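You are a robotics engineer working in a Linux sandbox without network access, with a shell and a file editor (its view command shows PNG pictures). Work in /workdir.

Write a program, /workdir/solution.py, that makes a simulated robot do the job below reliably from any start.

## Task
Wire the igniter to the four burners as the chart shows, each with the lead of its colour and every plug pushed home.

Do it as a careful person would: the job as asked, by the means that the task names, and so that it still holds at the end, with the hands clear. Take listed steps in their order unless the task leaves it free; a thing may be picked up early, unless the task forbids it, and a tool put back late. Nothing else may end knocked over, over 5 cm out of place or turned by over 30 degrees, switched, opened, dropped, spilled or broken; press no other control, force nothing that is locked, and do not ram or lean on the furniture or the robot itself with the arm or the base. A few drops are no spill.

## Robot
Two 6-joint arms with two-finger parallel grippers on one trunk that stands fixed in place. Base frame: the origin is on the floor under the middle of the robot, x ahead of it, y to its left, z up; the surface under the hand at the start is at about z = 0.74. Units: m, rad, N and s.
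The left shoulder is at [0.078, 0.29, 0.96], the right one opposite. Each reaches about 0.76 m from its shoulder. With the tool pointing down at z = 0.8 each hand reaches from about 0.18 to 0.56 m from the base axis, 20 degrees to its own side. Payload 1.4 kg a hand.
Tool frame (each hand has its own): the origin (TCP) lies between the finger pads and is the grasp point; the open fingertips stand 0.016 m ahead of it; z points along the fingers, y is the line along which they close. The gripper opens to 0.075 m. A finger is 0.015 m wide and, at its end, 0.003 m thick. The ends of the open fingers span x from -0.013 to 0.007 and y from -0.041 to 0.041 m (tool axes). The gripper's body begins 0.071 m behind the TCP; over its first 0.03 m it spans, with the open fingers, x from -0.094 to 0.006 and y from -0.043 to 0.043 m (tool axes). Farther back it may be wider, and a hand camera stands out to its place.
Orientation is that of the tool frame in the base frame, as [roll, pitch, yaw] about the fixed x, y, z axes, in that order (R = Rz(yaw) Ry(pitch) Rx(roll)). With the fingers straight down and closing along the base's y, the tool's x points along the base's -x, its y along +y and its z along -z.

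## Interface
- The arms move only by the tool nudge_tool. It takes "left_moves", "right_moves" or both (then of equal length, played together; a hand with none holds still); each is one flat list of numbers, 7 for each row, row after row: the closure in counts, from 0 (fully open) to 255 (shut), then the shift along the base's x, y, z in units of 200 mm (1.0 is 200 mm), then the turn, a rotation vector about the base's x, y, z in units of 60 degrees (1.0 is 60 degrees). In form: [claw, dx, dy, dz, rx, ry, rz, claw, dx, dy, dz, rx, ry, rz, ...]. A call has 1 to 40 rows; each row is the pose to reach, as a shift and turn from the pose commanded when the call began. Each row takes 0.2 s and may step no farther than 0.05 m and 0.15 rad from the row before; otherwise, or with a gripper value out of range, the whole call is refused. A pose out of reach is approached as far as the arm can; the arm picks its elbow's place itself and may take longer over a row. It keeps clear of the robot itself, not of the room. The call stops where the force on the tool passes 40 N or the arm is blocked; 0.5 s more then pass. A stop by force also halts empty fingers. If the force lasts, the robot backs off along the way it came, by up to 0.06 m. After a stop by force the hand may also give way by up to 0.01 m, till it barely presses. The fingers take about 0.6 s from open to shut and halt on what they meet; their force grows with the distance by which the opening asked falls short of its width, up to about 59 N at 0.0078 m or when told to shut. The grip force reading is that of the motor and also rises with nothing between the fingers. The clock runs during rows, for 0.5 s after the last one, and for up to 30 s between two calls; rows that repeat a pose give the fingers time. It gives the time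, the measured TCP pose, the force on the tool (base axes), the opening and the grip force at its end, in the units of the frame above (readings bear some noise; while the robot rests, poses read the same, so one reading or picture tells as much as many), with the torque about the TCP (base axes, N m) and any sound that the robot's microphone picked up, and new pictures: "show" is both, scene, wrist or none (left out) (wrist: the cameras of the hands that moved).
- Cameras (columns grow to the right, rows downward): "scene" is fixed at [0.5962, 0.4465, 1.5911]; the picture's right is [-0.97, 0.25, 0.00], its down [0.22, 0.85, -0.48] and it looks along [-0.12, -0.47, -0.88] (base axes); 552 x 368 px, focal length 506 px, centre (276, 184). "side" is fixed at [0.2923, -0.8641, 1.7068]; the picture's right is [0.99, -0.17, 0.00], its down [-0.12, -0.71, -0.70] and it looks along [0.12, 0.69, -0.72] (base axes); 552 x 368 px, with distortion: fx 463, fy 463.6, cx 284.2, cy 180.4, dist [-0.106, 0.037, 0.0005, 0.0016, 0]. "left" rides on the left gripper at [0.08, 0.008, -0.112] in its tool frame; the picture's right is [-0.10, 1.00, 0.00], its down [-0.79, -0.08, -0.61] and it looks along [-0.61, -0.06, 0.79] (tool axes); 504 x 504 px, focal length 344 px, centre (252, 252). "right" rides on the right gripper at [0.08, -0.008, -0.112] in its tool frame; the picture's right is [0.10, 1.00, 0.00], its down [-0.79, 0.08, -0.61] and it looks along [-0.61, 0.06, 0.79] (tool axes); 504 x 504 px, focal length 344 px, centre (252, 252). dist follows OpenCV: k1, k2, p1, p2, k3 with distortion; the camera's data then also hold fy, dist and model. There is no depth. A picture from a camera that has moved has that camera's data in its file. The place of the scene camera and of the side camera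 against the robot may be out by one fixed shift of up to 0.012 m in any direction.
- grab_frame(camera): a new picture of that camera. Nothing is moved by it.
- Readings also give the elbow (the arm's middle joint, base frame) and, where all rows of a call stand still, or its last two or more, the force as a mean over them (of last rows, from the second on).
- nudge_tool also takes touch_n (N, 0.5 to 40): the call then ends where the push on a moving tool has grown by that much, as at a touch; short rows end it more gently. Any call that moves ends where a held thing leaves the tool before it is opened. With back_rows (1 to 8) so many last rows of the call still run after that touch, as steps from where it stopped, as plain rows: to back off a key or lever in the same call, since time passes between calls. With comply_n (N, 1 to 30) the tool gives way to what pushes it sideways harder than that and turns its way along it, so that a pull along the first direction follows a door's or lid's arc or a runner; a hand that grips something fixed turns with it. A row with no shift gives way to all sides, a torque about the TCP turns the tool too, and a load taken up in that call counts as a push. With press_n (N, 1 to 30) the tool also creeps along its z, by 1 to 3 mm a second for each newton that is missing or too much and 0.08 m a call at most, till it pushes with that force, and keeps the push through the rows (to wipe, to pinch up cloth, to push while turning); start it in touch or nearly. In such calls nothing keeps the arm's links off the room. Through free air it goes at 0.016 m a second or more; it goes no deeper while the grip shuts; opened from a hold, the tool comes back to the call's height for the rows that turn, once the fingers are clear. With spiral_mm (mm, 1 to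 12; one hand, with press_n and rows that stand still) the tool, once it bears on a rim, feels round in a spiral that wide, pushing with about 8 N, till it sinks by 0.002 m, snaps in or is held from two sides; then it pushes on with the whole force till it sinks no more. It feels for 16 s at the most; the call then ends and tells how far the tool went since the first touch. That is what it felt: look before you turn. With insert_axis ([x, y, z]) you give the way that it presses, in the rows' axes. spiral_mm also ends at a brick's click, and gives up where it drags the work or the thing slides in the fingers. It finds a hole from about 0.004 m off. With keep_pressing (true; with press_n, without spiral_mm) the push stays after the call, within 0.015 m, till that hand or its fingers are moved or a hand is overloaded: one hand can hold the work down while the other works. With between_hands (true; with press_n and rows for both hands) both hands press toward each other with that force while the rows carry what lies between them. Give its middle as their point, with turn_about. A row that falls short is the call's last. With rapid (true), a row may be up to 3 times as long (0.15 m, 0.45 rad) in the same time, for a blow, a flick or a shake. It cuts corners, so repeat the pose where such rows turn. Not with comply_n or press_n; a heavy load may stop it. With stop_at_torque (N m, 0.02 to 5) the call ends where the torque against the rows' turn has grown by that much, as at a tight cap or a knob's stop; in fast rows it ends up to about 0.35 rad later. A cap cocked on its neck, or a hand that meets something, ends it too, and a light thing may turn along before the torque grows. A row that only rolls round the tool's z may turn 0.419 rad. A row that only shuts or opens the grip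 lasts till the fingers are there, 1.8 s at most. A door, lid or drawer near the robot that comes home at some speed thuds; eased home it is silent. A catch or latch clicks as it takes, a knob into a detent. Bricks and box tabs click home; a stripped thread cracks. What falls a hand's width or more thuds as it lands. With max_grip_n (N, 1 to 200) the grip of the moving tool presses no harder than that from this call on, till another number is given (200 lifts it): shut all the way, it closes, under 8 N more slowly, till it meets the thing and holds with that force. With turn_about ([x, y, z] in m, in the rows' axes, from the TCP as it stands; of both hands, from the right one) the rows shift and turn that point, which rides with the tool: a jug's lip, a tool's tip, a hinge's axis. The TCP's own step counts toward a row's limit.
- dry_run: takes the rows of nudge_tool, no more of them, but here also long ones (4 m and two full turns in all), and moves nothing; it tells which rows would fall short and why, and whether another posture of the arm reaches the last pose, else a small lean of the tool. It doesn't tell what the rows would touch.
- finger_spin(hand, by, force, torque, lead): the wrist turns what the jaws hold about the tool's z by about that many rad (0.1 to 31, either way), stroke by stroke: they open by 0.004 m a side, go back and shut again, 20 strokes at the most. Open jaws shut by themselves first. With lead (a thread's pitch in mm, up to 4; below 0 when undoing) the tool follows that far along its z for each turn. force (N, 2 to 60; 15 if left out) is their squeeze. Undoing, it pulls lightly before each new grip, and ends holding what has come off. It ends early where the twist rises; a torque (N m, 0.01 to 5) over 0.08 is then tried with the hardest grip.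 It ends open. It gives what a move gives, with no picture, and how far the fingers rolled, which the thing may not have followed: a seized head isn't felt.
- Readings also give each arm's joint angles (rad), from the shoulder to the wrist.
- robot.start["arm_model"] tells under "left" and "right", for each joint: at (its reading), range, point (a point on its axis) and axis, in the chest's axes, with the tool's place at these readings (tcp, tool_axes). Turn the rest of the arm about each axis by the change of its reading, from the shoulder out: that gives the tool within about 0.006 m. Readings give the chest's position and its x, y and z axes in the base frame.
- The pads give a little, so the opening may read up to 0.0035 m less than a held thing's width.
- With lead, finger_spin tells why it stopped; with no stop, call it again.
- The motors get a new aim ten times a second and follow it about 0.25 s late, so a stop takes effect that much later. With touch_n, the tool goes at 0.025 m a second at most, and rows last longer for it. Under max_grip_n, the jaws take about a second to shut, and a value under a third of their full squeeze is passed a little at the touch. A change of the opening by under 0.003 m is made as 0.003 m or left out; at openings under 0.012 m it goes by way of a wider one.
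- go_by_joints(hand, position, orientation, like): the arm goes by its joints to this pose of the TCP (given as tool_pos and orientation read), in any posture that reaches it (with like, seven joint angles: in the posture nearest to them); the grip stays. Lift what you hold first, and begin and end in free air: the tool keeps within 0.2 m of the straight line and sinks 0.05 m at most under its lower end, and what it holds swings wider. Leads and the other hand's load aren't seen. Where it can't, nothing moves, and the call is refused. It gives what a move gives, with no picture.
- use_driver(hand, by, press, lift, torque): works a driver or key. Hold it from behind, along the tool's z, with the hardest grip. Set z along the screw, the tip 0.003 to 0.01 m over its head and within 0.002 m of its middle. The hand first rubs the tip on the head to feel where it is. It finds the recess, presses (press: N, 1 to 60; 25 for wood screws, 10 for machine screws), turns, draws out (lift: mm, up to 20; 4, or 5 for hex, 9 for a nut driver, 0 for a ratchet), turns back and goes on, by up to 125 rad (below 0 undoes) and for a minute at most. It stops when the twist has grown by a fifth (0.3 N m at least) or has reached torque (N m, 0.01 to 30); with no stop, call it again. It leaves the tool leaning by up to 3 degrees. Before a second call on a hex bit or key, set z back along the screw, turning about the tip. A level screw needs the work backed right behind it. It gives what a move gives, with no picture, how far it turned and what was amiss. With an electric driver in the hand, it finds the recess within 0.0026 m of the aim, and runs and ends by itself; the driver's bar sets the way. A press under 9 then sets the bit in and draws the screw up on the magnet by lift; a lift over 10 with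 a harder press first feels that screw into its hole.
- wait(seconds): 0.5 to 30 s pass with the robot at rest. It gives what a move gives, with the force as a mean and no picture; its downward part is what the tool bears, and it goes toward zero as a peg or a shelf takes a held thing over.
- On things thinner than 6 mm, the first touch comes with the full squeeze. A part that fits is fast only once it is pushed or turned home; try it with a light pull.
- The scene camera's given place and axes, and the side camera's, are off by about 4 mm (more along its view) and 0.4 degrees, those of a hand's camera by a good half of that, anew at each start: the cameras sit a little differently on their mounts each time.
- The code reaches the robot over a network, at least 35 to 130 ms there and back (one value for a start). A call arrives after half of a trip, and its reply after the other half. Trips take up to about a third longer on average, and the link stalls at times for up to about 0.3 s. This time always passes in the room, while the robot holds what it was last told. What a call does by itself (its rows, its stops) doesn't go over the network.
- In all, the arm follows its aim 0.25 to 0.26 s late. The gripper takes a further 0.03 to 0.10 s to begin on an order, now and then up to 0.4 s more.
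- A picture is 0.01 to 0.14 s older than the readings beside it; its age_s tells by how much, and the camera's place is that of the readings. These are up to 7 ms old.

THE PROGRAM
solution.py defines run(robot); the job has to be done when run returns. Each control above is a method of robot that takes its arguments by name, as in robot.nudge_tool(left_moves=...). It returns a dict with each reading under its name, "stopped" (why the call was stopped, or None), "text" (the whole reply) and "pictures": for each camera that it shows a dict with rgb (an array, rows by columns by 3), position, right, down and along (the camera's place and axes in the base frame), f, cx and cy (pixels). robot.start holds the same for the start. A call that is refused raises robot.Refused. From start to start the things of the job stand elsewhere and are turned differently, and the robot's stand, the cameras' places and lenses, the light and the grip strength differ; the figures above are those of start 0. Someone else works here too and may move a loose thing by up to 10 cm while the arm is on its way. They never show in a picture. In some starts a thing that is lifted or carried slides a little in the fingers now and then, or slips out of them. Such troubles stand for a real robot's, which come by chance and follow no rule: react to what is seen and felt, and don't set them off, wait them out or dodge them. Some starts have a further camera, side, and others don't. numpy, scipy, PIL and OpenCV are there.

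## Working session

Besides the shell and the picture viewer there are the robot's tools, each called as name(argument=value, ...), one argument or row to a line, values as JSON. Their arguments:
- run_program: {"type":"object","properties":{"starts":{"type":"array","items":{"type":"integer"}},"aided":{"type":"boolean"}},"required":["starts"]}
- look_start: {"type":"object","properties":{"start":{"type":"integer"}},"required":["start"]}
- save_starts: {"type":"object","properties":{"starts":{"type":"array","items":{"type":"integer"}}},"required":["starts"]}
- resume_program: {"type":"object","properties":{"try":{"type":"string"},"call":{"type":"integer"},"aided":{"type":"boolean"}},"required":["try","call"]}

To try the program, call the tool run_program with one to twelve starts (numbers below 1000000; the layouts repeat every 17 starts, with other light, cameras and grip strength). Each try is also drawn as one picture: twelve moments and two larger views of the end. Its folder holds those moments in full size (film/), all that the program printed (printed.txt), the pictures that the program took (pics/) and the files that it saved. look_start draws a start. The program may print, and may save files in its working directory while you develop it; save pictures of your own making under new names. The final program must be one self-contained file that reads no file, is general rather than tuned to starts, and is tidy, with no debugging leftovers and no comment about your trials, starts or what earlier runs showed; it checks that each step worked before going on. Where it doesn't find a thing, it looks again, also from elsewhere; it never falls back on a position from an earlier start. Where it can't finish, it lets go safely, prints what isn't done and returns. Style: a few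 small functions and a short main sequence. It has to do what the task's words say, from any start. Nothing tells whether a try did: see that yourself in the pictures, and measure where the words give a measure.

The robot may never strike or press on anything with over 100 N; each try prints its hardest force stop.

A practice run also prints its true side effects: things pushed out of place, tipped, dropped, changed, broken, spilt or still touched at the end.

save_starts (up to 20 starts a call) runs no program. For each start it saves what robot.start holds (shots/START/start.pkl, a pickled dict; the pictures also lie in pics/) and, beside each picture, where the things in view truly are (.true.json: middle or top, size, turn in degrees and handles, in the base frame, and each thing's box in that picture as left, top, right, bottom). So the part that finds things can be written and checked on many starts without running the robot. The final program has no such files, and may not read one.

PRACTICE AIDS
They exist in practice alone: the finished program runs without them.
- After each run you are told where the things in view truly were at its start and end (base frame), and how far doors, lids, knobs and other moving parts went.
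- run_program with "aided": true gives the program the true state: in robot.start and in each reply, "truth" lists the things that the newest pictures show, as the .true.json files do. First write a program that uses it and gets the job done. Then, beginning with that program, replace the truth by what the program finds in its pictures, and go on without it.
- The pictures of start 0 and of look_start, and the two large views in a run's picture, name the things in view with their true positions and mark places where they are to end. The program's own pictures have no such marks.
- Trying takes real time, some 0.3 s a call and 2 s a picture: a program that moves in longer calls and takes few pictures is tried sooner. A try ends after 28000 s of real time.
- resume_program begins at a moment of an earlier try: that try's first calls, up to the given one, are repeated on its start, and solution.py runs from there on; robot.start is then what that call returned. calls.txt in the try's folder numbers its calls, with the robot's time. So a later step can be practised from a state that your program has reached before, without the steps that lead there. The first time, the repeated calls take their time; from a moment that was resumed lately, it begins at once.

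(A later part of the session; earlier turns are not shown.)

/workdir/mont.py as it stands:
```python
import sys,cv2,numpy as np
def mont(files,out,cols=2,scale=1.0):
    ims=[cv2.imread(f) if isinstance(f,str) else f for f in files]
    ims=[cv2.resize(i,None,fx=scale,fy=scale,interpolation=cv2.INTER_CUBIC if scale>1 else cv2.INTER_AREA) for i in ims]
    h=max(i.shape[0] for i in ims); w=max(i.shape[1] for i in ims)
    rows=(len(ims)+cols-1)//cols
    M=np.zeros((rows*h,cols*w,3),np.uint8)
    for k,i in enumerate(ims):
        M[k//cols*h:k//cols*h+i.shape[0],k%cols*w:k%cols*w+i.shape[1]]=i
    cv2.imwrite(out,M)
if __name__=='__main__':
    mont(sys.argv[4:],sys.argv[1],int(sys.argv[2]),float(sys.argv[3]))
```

View /workdir/v/a.png

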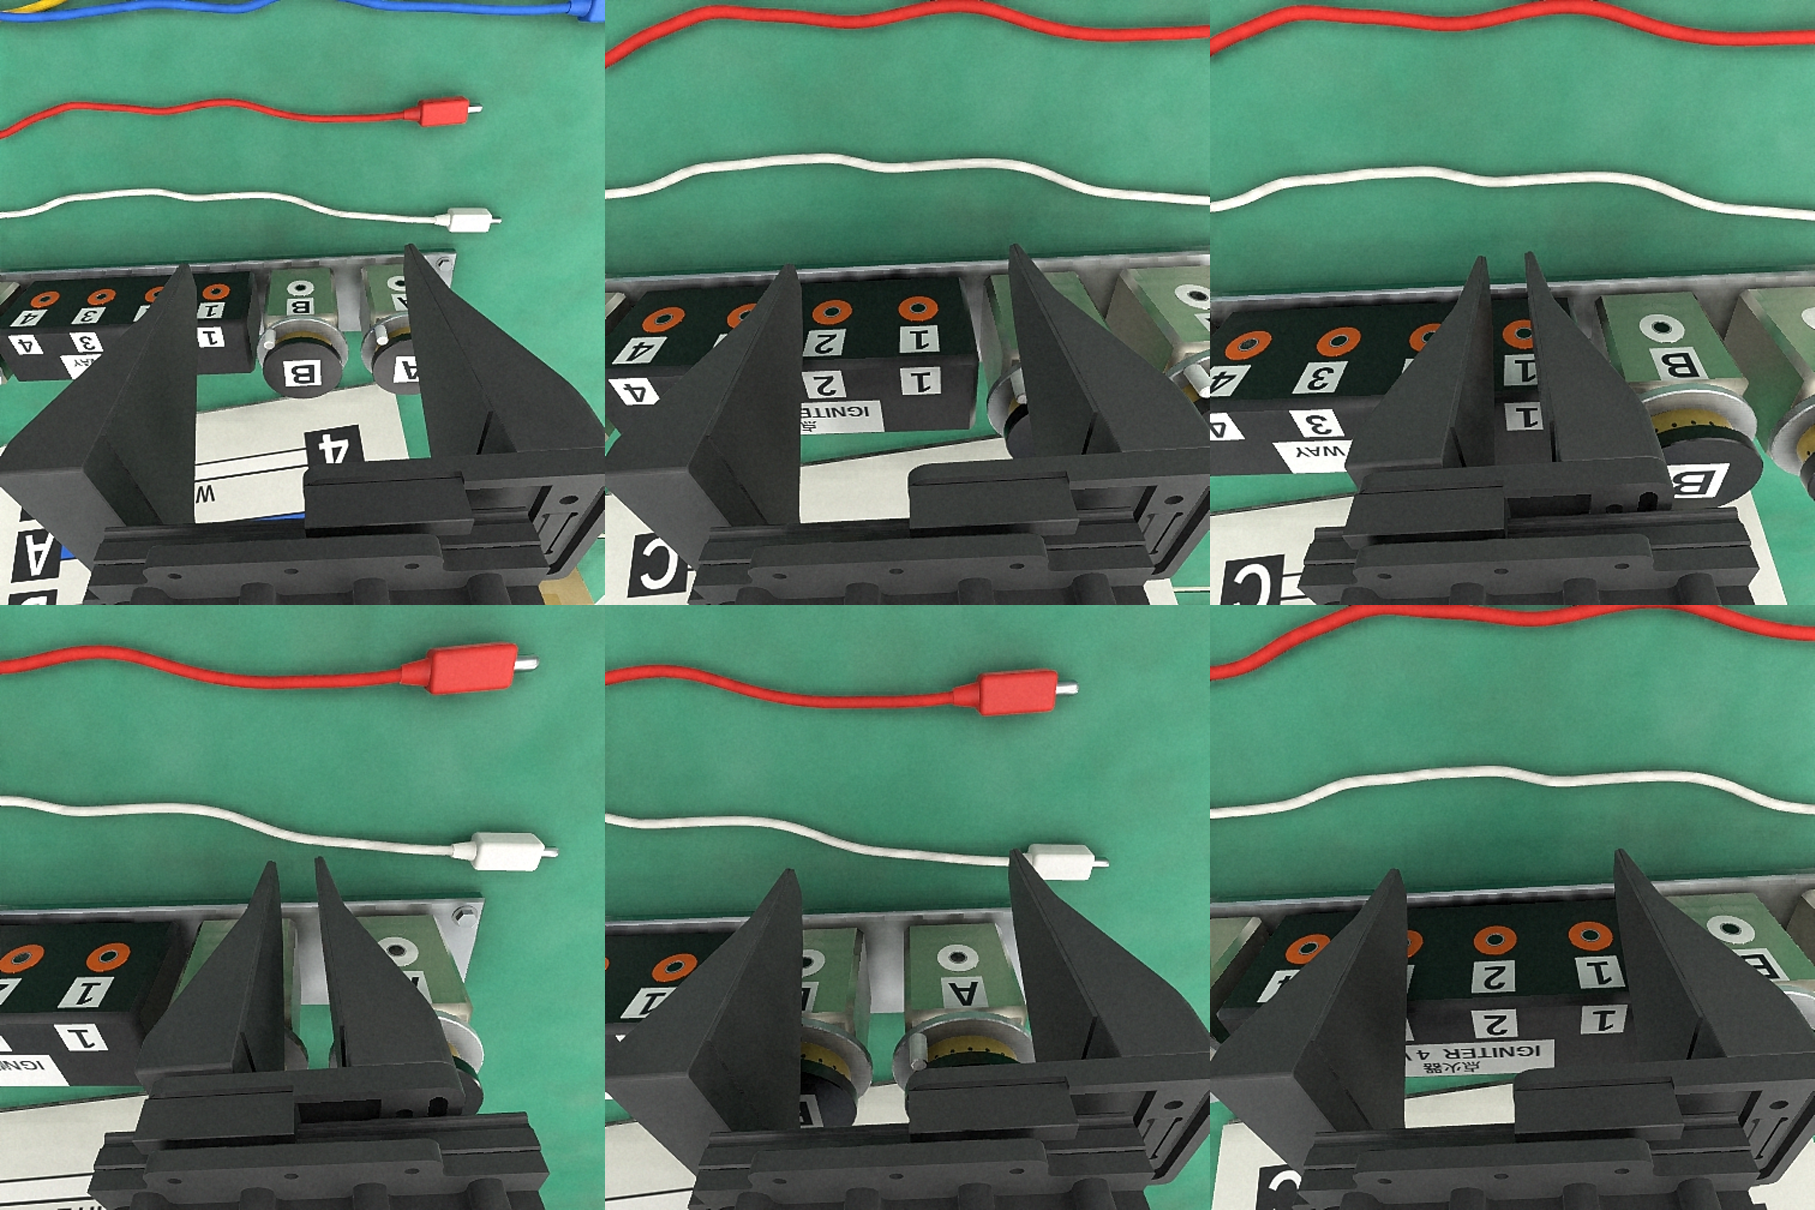

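View /workdir/v/b.png

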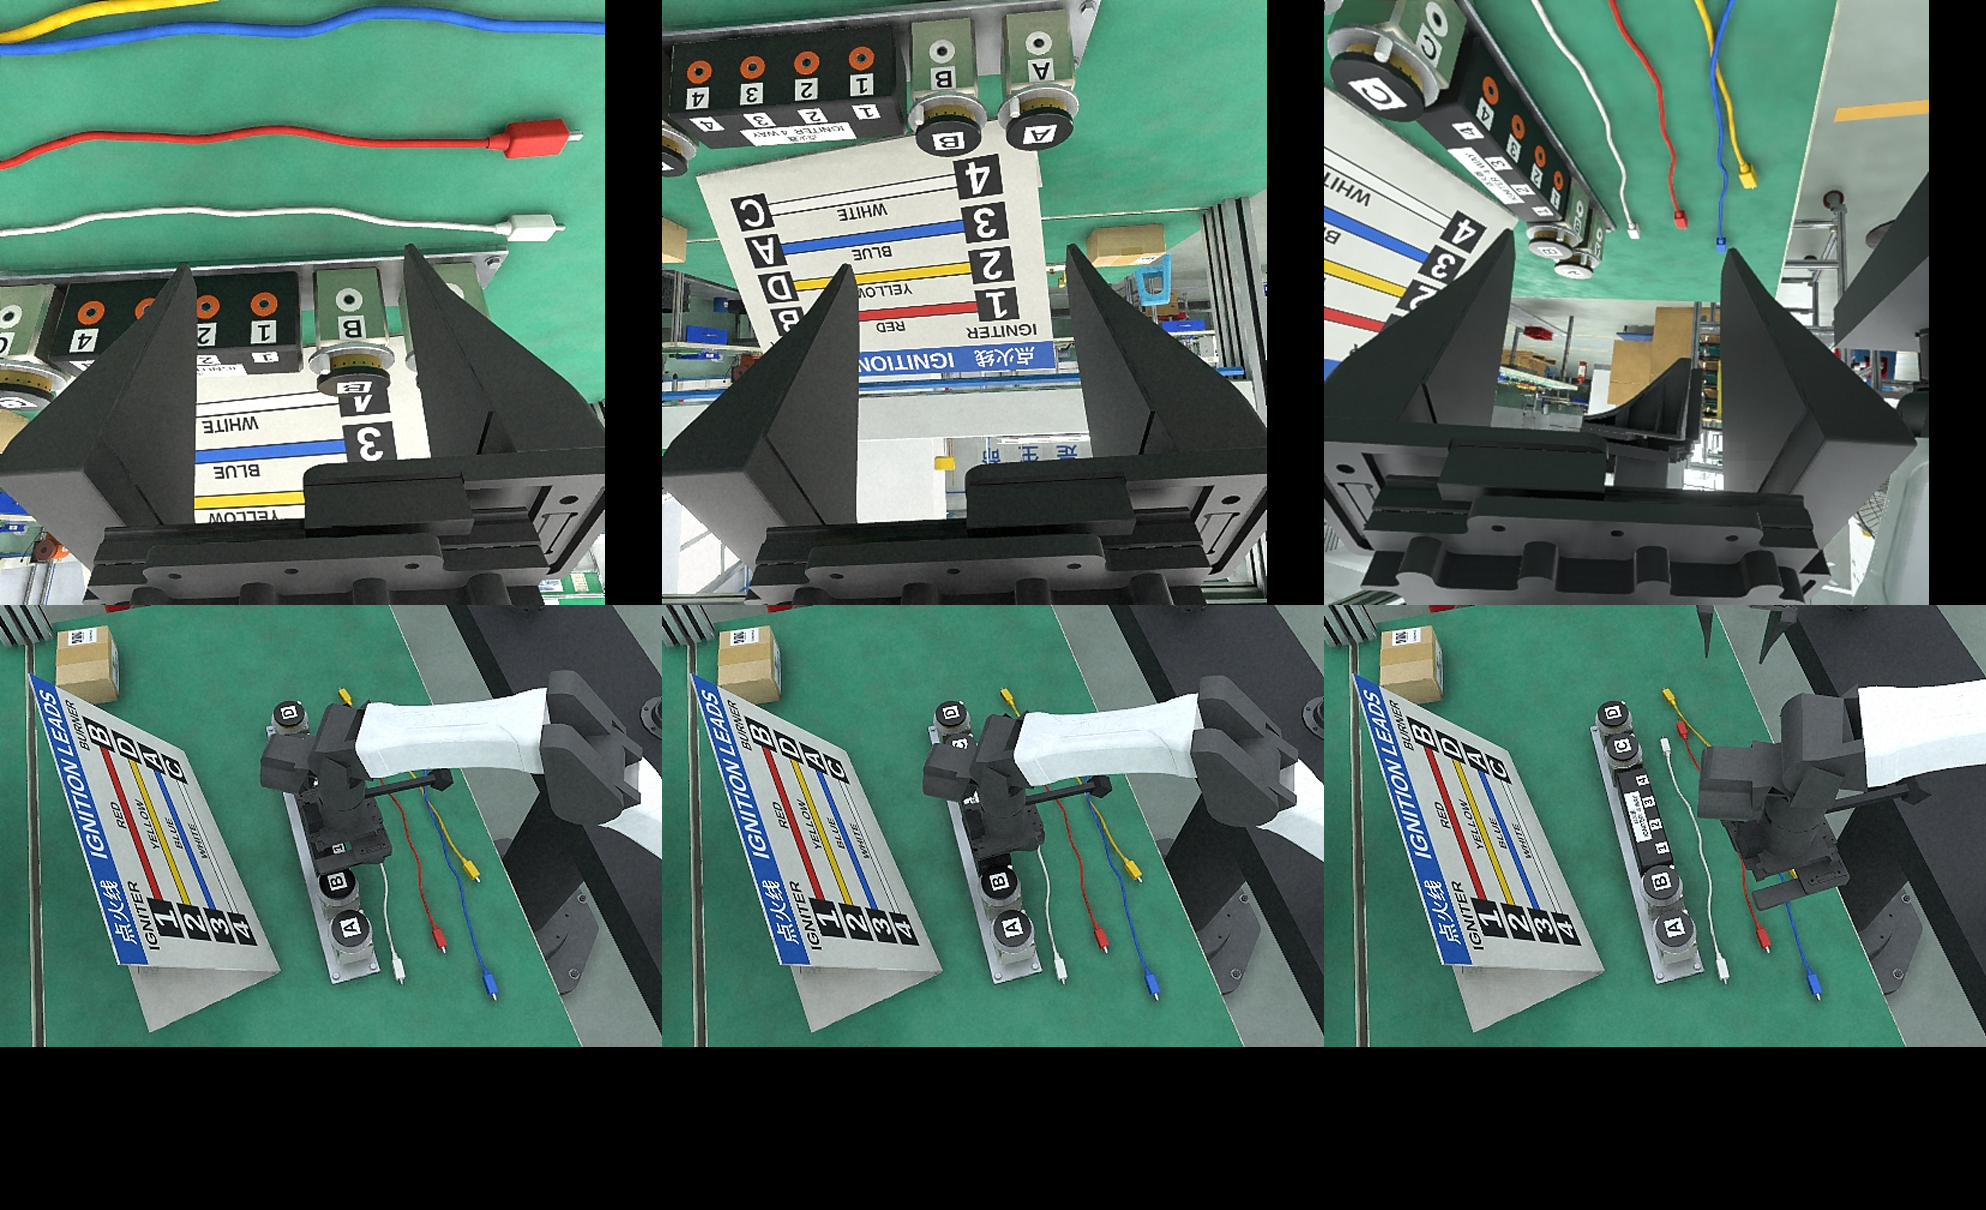

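```bash
cd /workdir; python3 -c "
import pickle,numpy as np
for s in range(17):
    st=pickle.load(open(f'shots/{s}/start.pkl','rb'))
    print(s,[(k,p['f'],p['cx'],p['cy'],p['rgb'].shape[:2],p.get('dist',[None])[0],p.get('model')) for k,p in st['pictures'].items() if k in('left','right')], np.round(st['arm_model']['left']['point'][0],4))
" | cut -c1-250 | head -8
cat > kin.py <<'E'
import numpy as np
from scipy.spatial.transform import Rotation as Rot
J=[0,1,3,4,5,6]
DOWN=np.diag([-1.,1,-1])
def rot(v): return Rot.from_rotvec(v).as_matrix()
def Rz(a): return rot([0,0,np.radians(a)])
def Ry(a): return rot([0,np.radians(a),0])
def Rx(a): return rot([np.radians(a),0,0])
def logR(R): return Rot.from_matrix(R).as_rotvec()
def pose(r,h): return np.array(r[h+'_tool_pos']), Rot.from_euler('xyz',r[h+'_orientation']).as_matrix()
class Kin:
    def __init__(s,start,h):
        m=start['arm_model'][h]; c=np.array([0,0,.96])
        s.at=np.array(m['at'])[J]; s.rng=np.array(m['range'])[J]
        s.pt=np.array(m['point'])[J]+c; s.ax=np.array(m['axis'])[J]; s.ax/=np.linalg.norm(s.ax,axis=1)[:,None]
        s.p=np.array(m['tcp'])+c; s.R=Rot.from_matrix(np.array(m['tool_axes']).T).as_matrix()
    def fk(s,q,full=False):
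        R=np.eye(3); t=np.zeros(3); A=[];P=[]
        for a,p,d in zip(s.ax,s.pt,q-s.at):
            A.append(R@a); P.append(R@p+t)
            E=rot(a*d); t=t+R@(p-E@p); R=R@E
        p=R@s.p+t; A=np.array(A); P=np.array(P)
        Jm=np.vstack([np.cross(A,p-P).T,A.T])
        return (p,R@s.R,Jm,P,A) if full else (p,R@s.R)
    def ik(s,p,R,q=None):
        q=np.array([.3*0+s.at[0],.6,1.4,.9,1.57,s.at[5]]) if q is None else q.copy()
        for i in range(60):
            P,Q,Jm,_,_=s.fk(q,True); e=np.r_[p-P,.2*logR(R@Q.T)]
            if np.linalg.norm(e)<1e-5: break
            Jm[3:]*=.2
            d=np.linalg.solve(Jm.T@Jm+1e-5*np.eye(6),Jm.T@e)
            q=q+d*min(1,.4/np.abs(d).max())
        margin=min((q-s.rng[:,0]).min(),(s.rng[:,1]-q).min())
        return q,(margin if np.linalg.norm(e)<1e-3 else -9)
E
cat > solution.py <<'E'
import sys; sys.path.insert(0,'/workdir')
import numpy as np, pickle, os, time
from kin import *
LOG=[]
def run(robot):
    K={h:Kin(robot.start,h) for h in('left','right')}
    last=[robot.start]
    def go(h,p,R,claw=0,show=None,hold=0,**k):
        p=np.array(p,float); P,Q=pose(last[0],h)
        d=p-P; w=logR(R@Q.T)
        n=int(max(1,np.ceil(max(np.linalg.norm(d)/.03,np.linalg.norm(w)/.13))))
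        rows=[]
        for i in list(range(1,n+1))+[n]*hold:
            rows+=[claw]+list(d*i/n/.2)+list(w*i/n/(np.pi/3))
        if show:k['show']=show
        r=robot.nudge_tool(**{h+'_moves':[float(x) for x in rows]},**k)
        last[0]=r
        P,Q=pose(r,h)
        print(h,'t',r['t'],'cmd',p.round(4),'err mm',((P-p)*1000).round(1),'deg',np.degrees(logR(Q@R.T)).round(2),r['stopped'])
        LOG.append((h,p,R,claw,r))
        return r
    for h,s in(('left',1),('right',-1)):
        o='right' if h=='left' else 'left'
        go(o,[.25,-s*.35,1.0],DOWN)
        for (x,y,z,yaw,tilt) in [(.42,.12,.95,0,0),(.45,.1,.88,0,20),(.40,.0,.9,0,25),(.42,.15,.83,0,25),(.43,.05,.80,0,25),(.43,-.02,.81,0,25),(.36,.05,.85,0,35),(.33,.0,1.0,0,20),
              (.4,.2,.9,-40,20),(.42,.22,.88,-70,20),(.4,.0,.88,40,20),(.42,.15,.88,70,20),(.42,.2,.87,90,20),(.33,.2,.82,90,20),(.42,.05,.88,-90,20),(.3,.1,.9,-20,10)]:
            p=np.array([x,s*y,z]); R=Rz(s*yaw)@Ry(-tilt)@DOWN
            q,m=K[h].ik(p,R); print(q.round(2),m)
            if m>.03: go(h,p,R,show='wrist',hold=1)
        go(h,[.3,s*.2,.95],DOWN)
    pickle.dump((robot.start,LOG),open('log.pkl','wb'))
E
```

```text
0 [('right', 344.1, 252.0, 252.0, (504, 504), None, None), ('left', 344.1, 252.0, 252.0, (504, 504), None, None)] [ 0.06    0.3    -0.0409]
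1 [('right', 344.1, 252.0, 252.0, (504, 504), None, None), ('left', 344.1, 252.0, 252.0, (504, 504), None, None)] [ 0.06    0.3    -0.0409]
2 [('right', 344.1, 252.0, 252.0, (504, 504), None, None), ('left', 344.1, 252.0, 252.0, (504, 504), None, None)] [ 0.06    0.3    -0.0409]
3 [('right', 344.1, 252.0, 252.0, (504, 504), None, None), ('left', 344.1, 252.0, 252.0, (504, 504), None, None)] [ 0.06    0.3    -0.0409]
4 [('right', 344.1, 252.0, 252.0, (504, 504), None, None), ('left', 344.1, 252.0, 252.0, (504, 504), None, None)] [ 0.06    0.3    -0.0409]
5 [('right', 344.1, 252.0, 252.0, (504, 504), None, None), ('left', 344.1, 252.0, 252.0, (504, 504), None, None)] [ 0.06    0.3    -0.0409]
6 [('right', 344.1, 252.0, 252.0, (504, 504), None, None), ('left', 344.1, 252.0, 252.0, (504, 504), None, None)] [ 0.06    0.3    -0.0409]
7 [('right', 344.1, 252.0, 252.0, (504, 504), None, None), ('left', 344.1, 252.0, 252.0, (504, 504), None, None)] [ 0.06    0.3    -0.0409]
```

run_program(
  starts=[0,9],
)

```text
start 0: the program ran to its end; ended at 71 s after 36 calls; force stops 0; side effects: none; picture: runs/003_start0/film.png
truly, at the start (base frame, m): red ignition lead middle [0.377, 0.01, 0.743]; red lead plug middle [0.379, 0.207, 0.746], turned 2.0 degrees; red lead plug middle [0.391, -0.186, 0.746], turned -178.0 degrees; yellow ignition lead middle [0.337, -0.075, 0.743]; yellow lead plug middle [0.296, 0.117, 0.746], turned 13.0 degrees; yellow lead plug middle [0.393, -0.264, 0.746], turned -166.0 degrees; blue ignition lead middle [0.322, 0.09, 0.744]; blue lead plug middle [0.333, 0.287, 0.746], turned -2.0 degrees; blue lead plug middle [0.292, -0.103, 0.747], turned 156.0 degrees; white ignition lead middle [0.431, 0.039, 0.743]; white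 lead plug middle [0.45, 0.235, 0.746], turned -3.0 degrees; white lead plug middle [0.428, -0.158, 0.746], turned 177.0 degrees
truly, at the end (base frame, m): red ignition lead middle [0.377, 0.01, 0.743]; red lead plug middle [0.379, 0.207, 0.746], turned 2.0 degrees; red lead plug middle [0.391, -0.186, 0.746], turned -178.0 degrees; yellow ignition lead middle [0.337, -0.075, 0.743]; yellow lead plug middle [0.296, 0.117, 0.746], turned 13.0 degrees; yellow lead plug middle [0.393, -0.264, 0.746], turned -166.0 degrees; blue ignition lead middle [0.322, 0.09, 0.744]; blue lead plug middle [0.333, 0.287, 0.746], turned -2.0 degrees; blue lead plug middle [0.292, -0.103, 0.747], turned 156.0 degrees; white ignition lead middle [0.431, 0.039, 0.743]; white lead plug middle [0.45, 0.235, 0.746], turned -3.0 degrees; white lead plug middle [0.428, -0.158, 0.746], turned 177.0 degrees
5] err mm [-1.8  1.7 -1.6] deg [ 0.32  0.69 -0.21] None
left t 36.8 cmd [0.25 0.35 1.  ] err mm [ 0.   0.  -0.3] deg [0.61 0.4  0.02] None
[0.42 0.71 0.98 1.45 1.57 0.42] 0.0866002165895825
right t 39.6 cmd [ 0.42 -0.12  0.95] err mm [-0.3 -1.   3.3] deg [0.72 0.   0.09] None
[0.49 0.55 1.52 0.77 1.73 0.47] 0.7701766979178346
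right t 41.0 cmd [ 0.45 -0.1   0.88] err mm [ 1.   0.4 -3.9] deg [-0.3   0.23 -0.31] None
[0.77 0.56 1.43 0.83 1.87 0.72] 0.706770053942394
right t 42.6 cmd [ 0.4 -0.   0.9] err mm [-0.5  1.7 -0.2] deg [ 0.45 -0.15  0.24] None
[0.43 0.39 1.99 0.36 1.75 0.39] 1.0644397521896354
right t 44.6 cmd [ 0.42 -0.15  0.83] err mm [-1.4 -1.6 -1.7] deg [-0.91  0.08 -0.33] None
[0.63 0.65 1.71 0.42 1.82 0.59] 1.1117124896973536
right t 46.3 cmd [ 0.43 -0.05  0.8 ] err mm [1.  1.2 3.7] deg [ 0.6  -0.5   0.08] None
[0.76 0.8  1.4  0.62 1.86 0.71] 0.9181002868633639
right t 47.7 cmd [0.43 0.02 0.81] err mm [-0.1 -1.   0.9] deg [0.08 0.19 0.24] None
[0.8  0.31 2.06 0.32 2.   0.71] 0.9963130790337384
right t 49.4 cmd [ 0.36 -0.05  0.85] err mm [ 1.   1.6 -2.1] deg [-0.26  0.51 -0.03] None
[0.87 0.42 1.22 1.27 1.83 0.84] 0.26774128988818435
right t 51.4 cmd [ 0.33 -0.    1.  ] err mm [-1.4 -1.6  1.9] deg [-0.3  -0.57 -0.02] None
[ 0.27  0.22  1.9   0.7   1.43 -0.41] 0.8319838212422748
right t 53.8 cmd [ 0.4 -0.2  0.9] err mm [1.2 0.1 1.3] deg [-0.18  0.08 -0.41] None
[ 0.18  0.35  1.81  0.81  1.27 -1.01] 0.7283017856942268
right t 55.6 cmd [ 0.42 -0.22  0.88] err mm [-0.8  0.  -2.2] deg [-0.28 -0.1   0.09] None
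[0.76 0.74 1.19 1.17 1.92 1.45] 0.3660037088884358
right t 59.4 cmd [ 0.4  -0.    0.88] err mm [1.3 0.9 1.9] deg [ 0.36 -0.45 -0.1 ] None
[0.43 0.51 1.56 1.1  1.92 1.66] 0.39758773400885494
right t 61.4 cmd [ 0.42 -0.15  0.88] err mm [-1.9  1.5 -4.3] deg [-0.21  0.24  0.47] None
[0.31 0.5  1.62 1.13 1.9  1.9 ] 0.15936609679504543
right t 62.8 cmd [ 0.42 -0.2   0.87] err mm [0.6 1.5 1. ] deg [-0.17 -0.09  0.1 ] None
[0.4  0.31 2.13 0.85 1.89 2.  ] 0.061084167225897934
right t 64.5 cmd [ 0.33 -0.2   0.82] err mm [ 1.2 -3.4  2. ] deg [-0.4   0.19 -0.06] None
[ 0.58  0.6   1.43  0.92  1.28 -0.96] 0.6177426082563856
right t 65.3 cmd [ 0.42 -0.05  0.88] err mm [ -86.2 -150.5  -55.5] deg [-1.4000e-01 -3.5000e-01  1.7643e+02] None
[0.68 0.2  1.91 0.87 1.63 0.33] 0.669260992450743
right t 69.2 cmd [ 0.3 -0.1  0.9] err mm [-0.3 -2.7 -1.4] deg [-0.16 -0.15 -0.23] None
right t 70.7 cmd [ 0.3  -0.2   0.95] err mm [-1.9  1.7 -2.8] deg [-0.38  0.29  0.21] None

start 9: the program ran to its end; ended at 70 s after 36 calls; force stops 0; side effects: none; picture: runs/003_start9/film.png
truly, at the start (base frame, m): red ignition lead middle [0.427, 0.0, 0.743]; red lead plug middle [0.435, 0.197, 0.746], turned 0.0 degrees; red lead plug middle [0.435, -0.197, 0.746], turned 180.0 degrees; yellow ignition lead middle [0.32, 0.005, 0.743]; yellow lead plug middle [0.332, 0.202, 0.746], turned 0.0 degrees; yellow lead plug middle [0.313, -0.192, 0.746], turned 172.0 degrees; blue ignition lead middle [0.352, -0.058, 0.743]; blue lead plug middle [0.394, 0.135, 0.746], turned -10.0 degrees; blue lead plug middle [0.325, -0.253, 0.746], turned 170.0 degrees; white ignition lead middle [0.46, -0.101, 0.743]; white lead plug middle [0.458, 0.096, 0.746], turned 3.0 degrees; white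 lead plug middle [0.478, -0.297, 0.746], turned -177.0 degrees
truly, at the end (base frame, m): red ignition lead middle [0.427, 0.0, 0.743]; red lead plug middle [0.435, 0.197, 0.746], turned 0.0 degrees; red lead plug middle [0.435, -0.197, 0.746], turned 180.0 degrees; yellow ignition lead middle [0.32, 0.005, 0.743]; yellow lead plug middle [0.332, 0.202, 0.746], turned 0.0 degrees; yellow lead plug middle [0.313, -0.192, 0.746], turned 172.0 degrees; blue ignition lead middle [0.352, -0.058, 0.743]; blue lead plug middle [0.394, 0.135, 0.746], turned -10.0 degrees; blue lead plug middle [0.325, -0.253, 0.746], turned 170.0 degrees; white ignition lead middle [0.46, -0.101, 0.743]; white lead plug middle [0.458, 0.096, 0.746], turned 3.0 degrees; white lead plug middle [0.478, -0.297, 0.746], turned -177.0 degrees
0.3 -2.7] deg [ 0.21  0.52 -0.21] None
left t 36.7 cmd [0.25 0.35 1.  ] err mm [ 1.2 -0.5  1. ] deg [-0.09 -0.11 -0.09] None
[0.42 0.71 0.98 1.45 1.57 0.42] 0.08650497646015998
right t 39.5 cmd [ 0.42 -0.12  0.95] err mm [-0.3 -0.3  2.2] deg [ 0.38 -0.23  0.02] None
[0.49 0.55 1.52 0.77 1.73 0.47] 0.7702091580023002
right t 40.8 cmd [ 0.45 -0.1   0.88] err mm [ 0.2 -0.3 -4.4] deg [ 0.09  0.81 -0.  ] None
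[0.77 0.56 1.43 0.83 1.87 0.72] 0.7067680749726852
right t 42.4 cmd [ 0.4 -0.   0.9] err mm [-1.1  1.4  2.5] deg [ 0.29 -0.5   0.17] None
[0.43 0.39 1.99 0.36 1.75 0.39] 1.0644600821953483
right t 44.4 cmd [ 0.42 -0.15  0.83] err mm [ 0.7  0.1 -2.7] deg [-0.55  0.02 -0.35] None
[0.63 0.65 1.71 0.42 1.82 0.59] 1.1117021390999513
right t 46.0 cmd [ 0.43 -0.05  0.8 ] err mm [-0.3  0.   4. ] deg [0.45 0.02 0.41] None
[0.76 0.8  1.4  0.62 1.86 0.71] 0.9179052552253691
right t 47.4 cmd [0.43 0.02 0.81] err mm [ 0.  -0.6  0.1] deg [ 0.19  0.31 -0.12] None
[0.8  0.31 2.06 0.32 2.   0.71] 0.9963456073144612
right t 48.9 cmd [ 0.36 -0.05  0.85] err mm [-0.5  0.2 -4.8] deg [-0.59 -0.01 -0.32] None
[0.87 0.42 1.22 1.27 1.83 0.84] 0.26786342581550837
right t 50.9 cmd [ 0.33 -0.    1.  ] err mm [ 1.4 -2.3  3.9] deg [ 0.19 -0.63 -0.13] None
[ 0.27  0.22  1.9   0.7   1.43 -0.41] 0.832376223322603
right t 53.3 cmd [ 0.4 -0.2  0.9] err mm [0.8 2.5 0.7] deg [-0.15 -0.12  0.13] None
[ 0.18  0.35  1.81  0.81  1.27 -1.01] 0.7287348941398064
right t 55.1 cmd [ 0.42 -0.22  0.88] err mm [-2.   0.6 -2.3] deg [-0.42  0.36  0.06] None
[0.76 0.74 1.19 1.17 1.92 1.45] 0.36592288539959794
right t 58.9 cmd [ 0.4  -0.    0.88] err mm [-0.4 -1.   1.4] deg [ 0.04 -0.25  0.27] None
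[0.43 0.51 1.56 1.1  1.92 1.66] 0.39794574950713835
right t 60.9 cmd [ 0.42 -0.15  0.88] err mm [ 1.   1.6 -2.9] deg [-0.3   0.5  -0.03] None
[0.31 0.5  1.62 1.13 1.9  1.9 ] 0.15976358116718803
right t 62.2 cmd [ 0.42 -0.2   0.87] err mm [-0.4 -0.1 -0.5] deg [-0.11 -0.35  0.14] None
[0.4  0.31 2.13 0.85 1.89 2.  ] 0.061652381919180765
right t 63.8 cmd [ 0.33 -0.2   0.82] err mm [ 0.1 -2.1  1.9] deg [-0.23  0.46 -0.16] None
[ 0.58  0.6   1.43  0.92  1.28 -0.96] 0.618074813079986
right t 64.6 cmd [ 0.42 -0.05  0.88] err mm [ -87.9 -150.8  -55.6] deg [ 1.3000e-01 -1.9000e-01  1.7654e+02] None
[0.68 0.2  1.91 0.87 1.63 0.33] 0.6696115000360818
right t 68.6 cmd [ 0.3 -0.1  0.9] err mm [ 0.8 -0.6 -0.7] deg [-0.31  0.1  -0.24] None
right t 70.0 cmd [ 0.3  -0.2   0.95] err mm [-1.5  1.8 -2.1] deg [-0.21  0.52  0.21] None
```

```bash
cd /workdir; cat > tmp.py <<'E'
import pickle,cv2,numpy as np
from mont import mont
st,L=pickle.load(open('runs/003_start0/log.pkl','rb'))
P=[(l[0],l[4]['pictures'][l[0]]) for l in L if l[4].get('pictures')]
print(len(P))
ims=[p['rgb'][:,:,::-1].copy() for h,p in P]
for i,im in enumerate(ims): cv2.putText(im,str(i),(10,490),0,1.5,(0,255,255),3)
mont(ims[:15],'v/a.png',5,.7)
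cv2.imwrite('v/b.png',cv2.resize(ims[4][130:400,0:504],None,fx=3,fy=3,interpolation=cv2.INTER_CUBIC))
E
python3 tmp.py
```

```text
32
```

View /workdir/v/a.png

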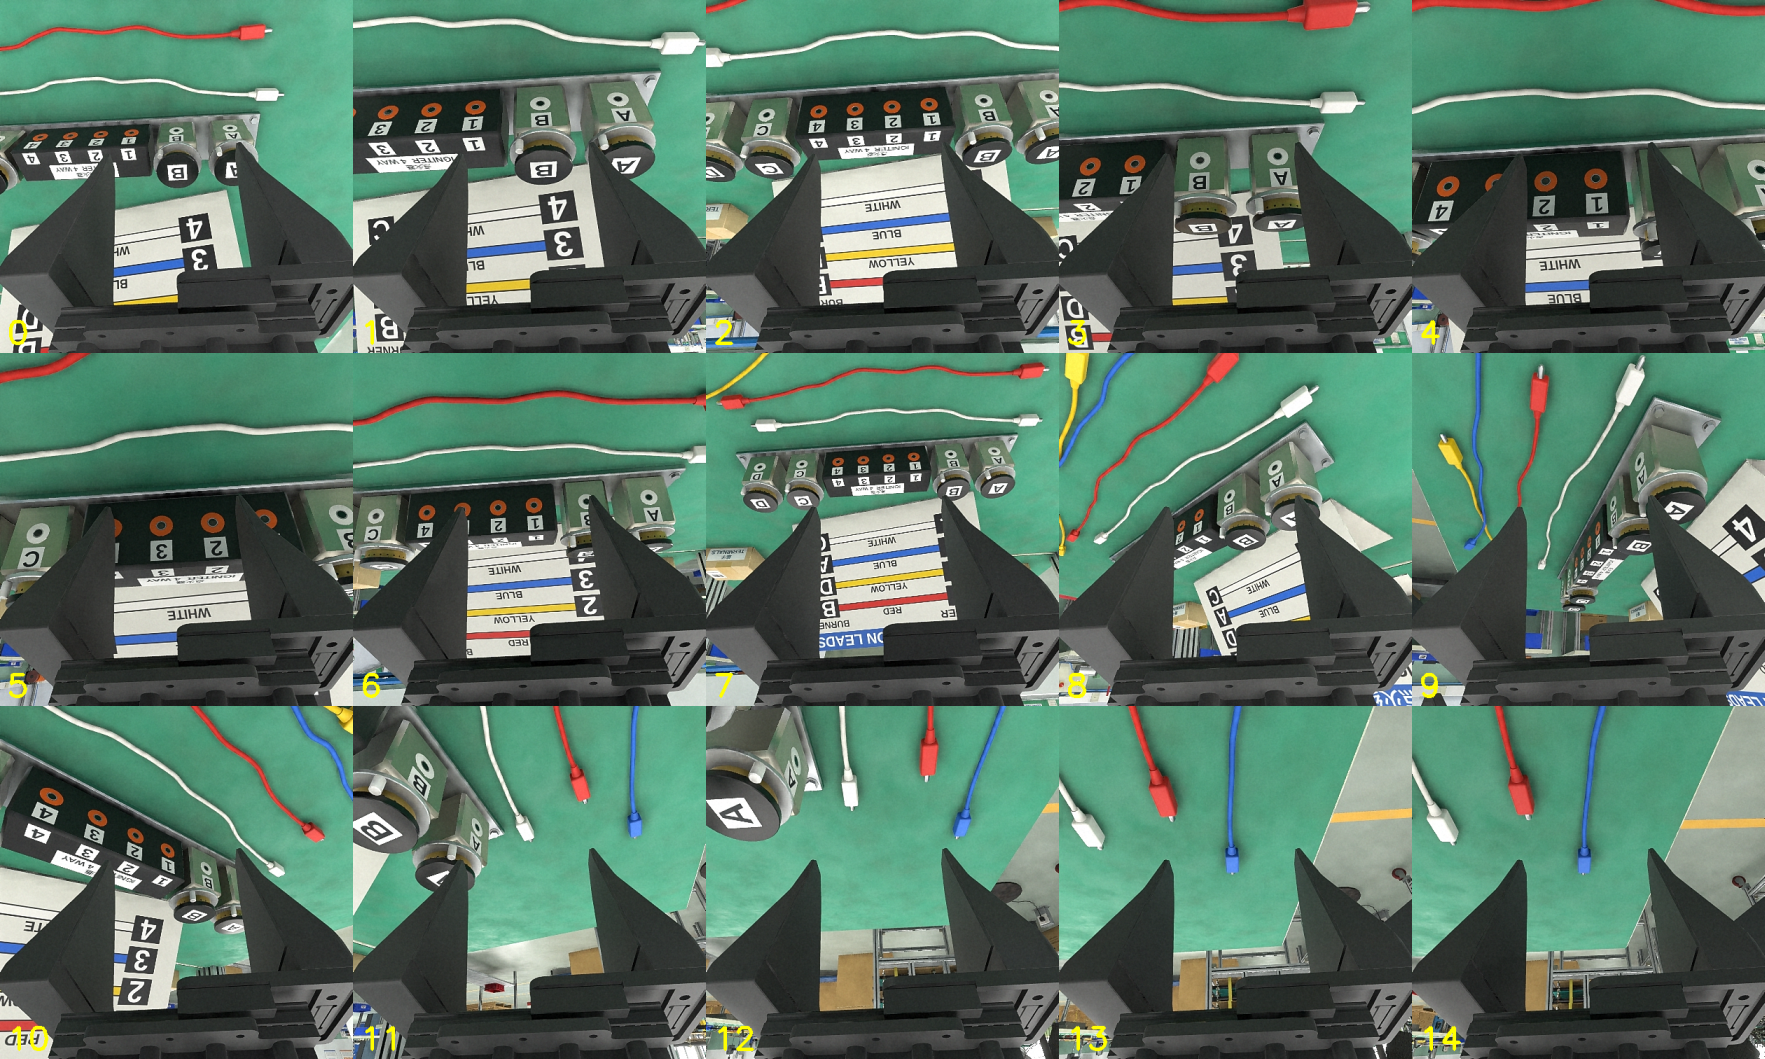

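View /workdir/v/b.png

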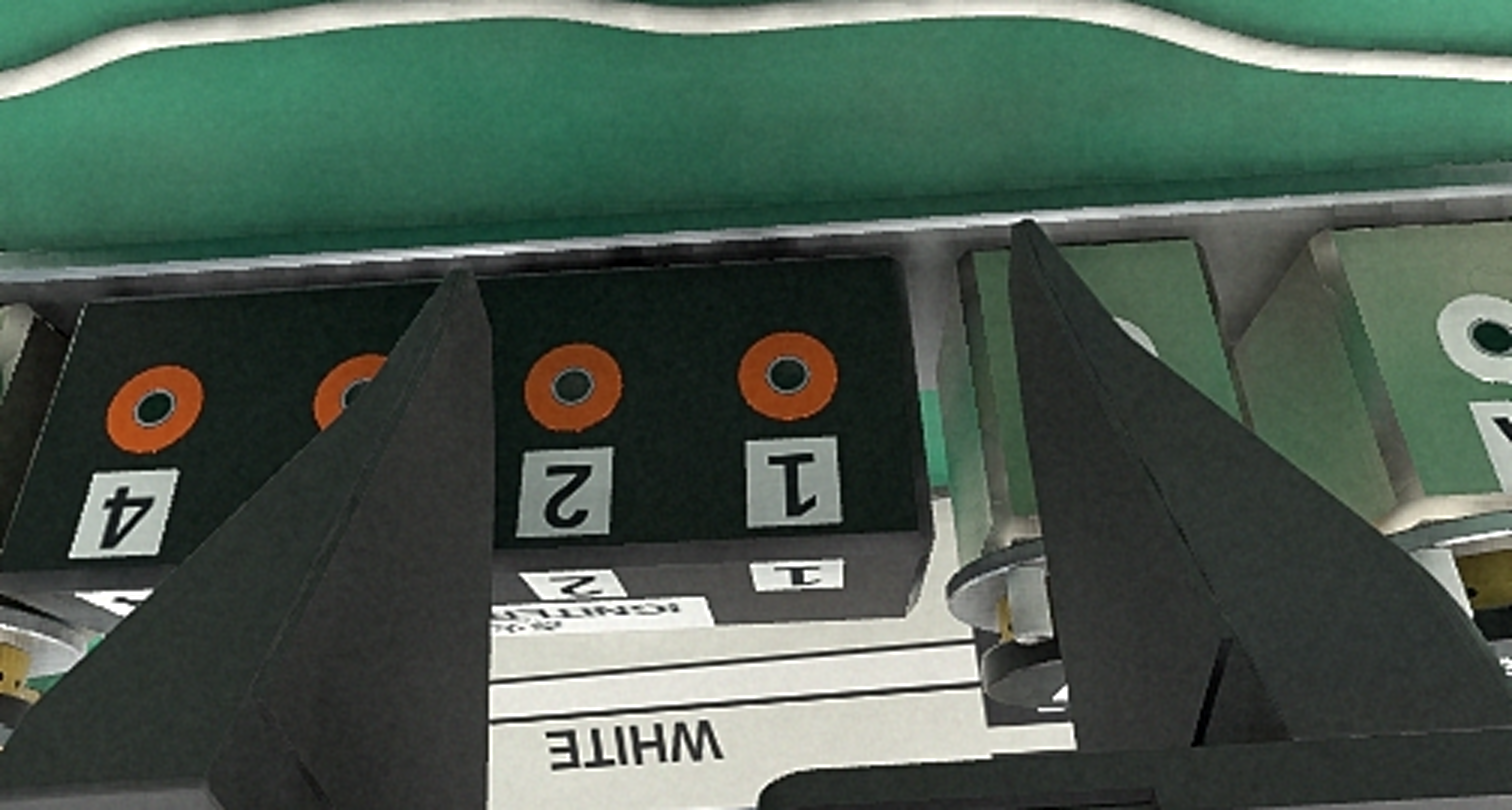

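```bash
cd /workdir; cat > calib.py <<'E'
import pickle,cv2,numpy as np,sys
from kin import *
from scipy.optimize import least_squares
def cam(p): return np.array(p['position']),np.array([p['right'],p['down'],p['along']]).T
def proj(C,X,f=344.1):
    Y=(np.asarray(X)-C[0])@C[1]; return Y[...,:2]/Y[...,2:]*f+251.5
def ray(C,uv,f=344.1):
    d=np.concatenate([(np.asarray(uv,float)-251.5)/f,np.ones(np.shape(uv)[:-1]+(1,))],-1)@C[1].T; return d
def orange(rgb):
    hsv=cv2.cvtColor(rgb,cv2.COLOR_RGB2HSV)
    m=((hsv[...,0]>=5)&(hsv[...,0]<=16)&(hsv[...,1]>130)&(hsv[...,2]>70)).astype(np.uint8)
    cs,hi=cv2.findContours(m,cv2.RETR_CCOMP,cv2.CHAIN_APPROX_NONE); out=[]
    for c,h in zip(cs,hi[0] if hi is not None else []):
        if h[3]<0 and h[2]>=0 and len(c)>15:
            (x,y),(a,b),t=cv2.fitEllipse(c)
            if abs(cv2.contourArea(c)/(a*b*np.pi/4)-1)<.1: out.append((x,y,max(a,b)))
    return np.array(sorted(out))
def rectify(rgb,C,o,u,v,nu,nv,step):
    a,b=np.meshgrid(np.arange(-nu,nu+1)*step,np.arange(-nv,nv+1)*step)
    uv=proj(C,o+a[...,None]*u+b[...,None]*v).astype(np.float32)
    return cv2.remap(rgb,uv[...,0],uv[...,1],cv2.INTER_CUBIC)
if __name__=='__main__':
  st,L=pickle.load(open('runs/003_start0/log.pkl','rb'))
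  P=[(l[0],l[4]['pictures'][l[0]]) for l in L if l[4].get('pictures')]
  for i,(h,p) in enumerate(P):
    o=orange(p['rgb'])
    if len(o): 
        C=cam(p); d=ray(C,o[:,:2]); X=C[0]+d*((0.77-C[0][2])/d[:,2])[:,None]
        print(i,h,X[:,:2].round(3).tolist(),(o[:,2]/344*((X-C[0])@C[1][:,2])*1000).round(1))
E
python3 calib.py
```

```text
0 left [[0.48, -0.073], [0.482, -0.031], [0.484, 0.01], [0.486, 0.051]] [20.4 20.  19.2 19.1]
1 left [[0.486, -0.036], [0.487, 0.006], [0.49, 0.049]] [20.5 19.9 19.4]
2 left [[0.495, -0.077], [0.496, -0.034], [0.498, 0.009], [0.499, 0.053]] [19.7 19.5 19.5 19.9]
3 left [[0.493, -0.001], [0.496, 0.042]] [21.6 20.9]
4 left [[0.5, -0.091], [0.504, 0.001], [0.507, 0.048]] [22.8 21.1 21. ]
5 left [[0.505, -0.036], [0.507, 0.011]] [21.  21.3]
6 left [[0.511, -0.092], [0.515, 0.001], [0.517, 0.047]] [21.6 20.8 20.8]
7 left [[0.496, -0.08], [0.498, -0.037], [0.499, 0.005], [0.5, 0.047]] [19.2 19.  19.1 19.2]
8 left [[0.483, 0.005], [0.486, 0.046]] [18.2 18.4]
10 left [[0.49, -0.074], [0.492, -0.031], [0.493, 0.012], [0.495, 0.056]] [22.8 21.1 19.9 19.5]
15 left [[0.495, -0.092], [0.496, -0.049], [0.498, -0.005], [0.5, 0.038]] [20.  19.4 19.3 19. ]
16 right [[0.469, -0.069], [0.469, -0.029], [0.469, 0.011], [0.469, 0.05]] [18.8 18.9 19.3 20. ]
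17 right [[0.474, -0.066], [0.474, -0.027], [0.473, 0.013], [0.473, 0.052]] [18.4 18.6 18.8 19.5]
18 right [[0.476, -0.071], [0.475, -0.031], [0.475, 0.009], [0.474, 0.049]] [19.2 18.7 18.4 18.4]
19 right [[0.471, -0.07], [0.47, -0.032], [0.47, 0.004]] [18.1 18.5 17.2]
20 right [[0.475, -0.065], [0.474, -0.026], [0.472, 0.051]] [17.7 17.7 18.3]
21 right [[0.48, -0.067], [0.478, 0.014], [0.477, 0.054]] [20.  18.1 18.2]
22 right [[0.47, -0.068], [0.469, -0.03], [0.468, 0.008], [0.467, 0.046]] [17.9 17.7 17.7 17.7]
23 right [[0.473, -0.078], [0.473, -0.038], [0.472, 0.002], [0.472, 0.042]] [19.  18.6 18.4 18. ]
24 right [[0.47, -0.073], [0.47, -0.035]] [17.6 17.7]
26 right [[0.478, -0.07], [0.478, -0.029], [0.477, 0.012], [0.476, 0.053]] [18.6 18.7 19.8 20.6]
31 right [[0.469, -0.074], [0.468, -0.035], [0.467, 0.003], [0.466, 0.041]] [17.7 17.6 17.6 18. ]
```

```bash
cd /workdir; cat > calib2.py <<'E'
from calib import *
from mont import mont
st,L=pickle.load(open('runs/003_start0/log.pkl','rb'))
P=[(l[0],l[4]['pictures'][l[0]],np.array(l[4][l[0]+'_joint angles'])[J]) for l in L if l[4].get('pictures')]
obs=[]
for i,(h,p,q) in enumerate(P):
    o=orange(p['rgb'])
    if len(o):
        C=cam(p); d=ray(C,o[:,:2]); X=C[0]+d*((0.78-C[0][2])/d[:,2])[:,None]
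        for k in range(len(o)): obs.append((i,int(np.argmin(abs(X[k,1]-np.array([.044,.005,-.034,-.073])))),o[k,:2]))
K={h:Kin(st,h) for h in('left','right')}
def camof(x,h,p,q):
    C=cam(p); P0,R0=K[h].fk(q); dq=x[5:11] if h=='left' else x[11:17]
    P1,R1=K[h].fk(q+dq); D=R1@R0.T
    return P1+D@(C[0]-P0),D@C[1]
def res(x):
    u=np.array([-np.sin(x[3]),np.cos(x[3]),0]); r=[]
    Cs={i:camof(x,*P[i]) for i in set(o[0] for o in obs)}
    for i,k,uv in obs: r+=list(proj(Cs[i],x[:3]+u*x[4]*(1.5-k))-uv)
    return np.r_[r,x[5:]/.03]
s=least_squares(res,np.r_[.48,-.01,.78,0,.038,np.zeros(12)],loss='soft_l1'); x=s.x
print(x[:5].round(4),np.degrees(x[5:]).round(2),np.std(s.fun))
ims=[]
u=np.array([-np.sin(x[3]),np.cos(x[3]),0])
for i in (2,7,18,23):
    ims.append(rectify(P[i][1]['rgb'],camof(x,*P[i]),x[:3],-u,np.array([0,0,-1.]),900,200,.00025)[:,:,::-1])
mont(ims,'v/a.png',1,1)
E
python3 calib2.py
```

```text
[0.4799 0.0101 0.7612 0.0278 0.0402] [-2.66  2.75 -0.47  1.2  -1.53  2.09  0.98  1.08  0.56 -3.6  -0.68 -0.83] 0.8974739827651095
```

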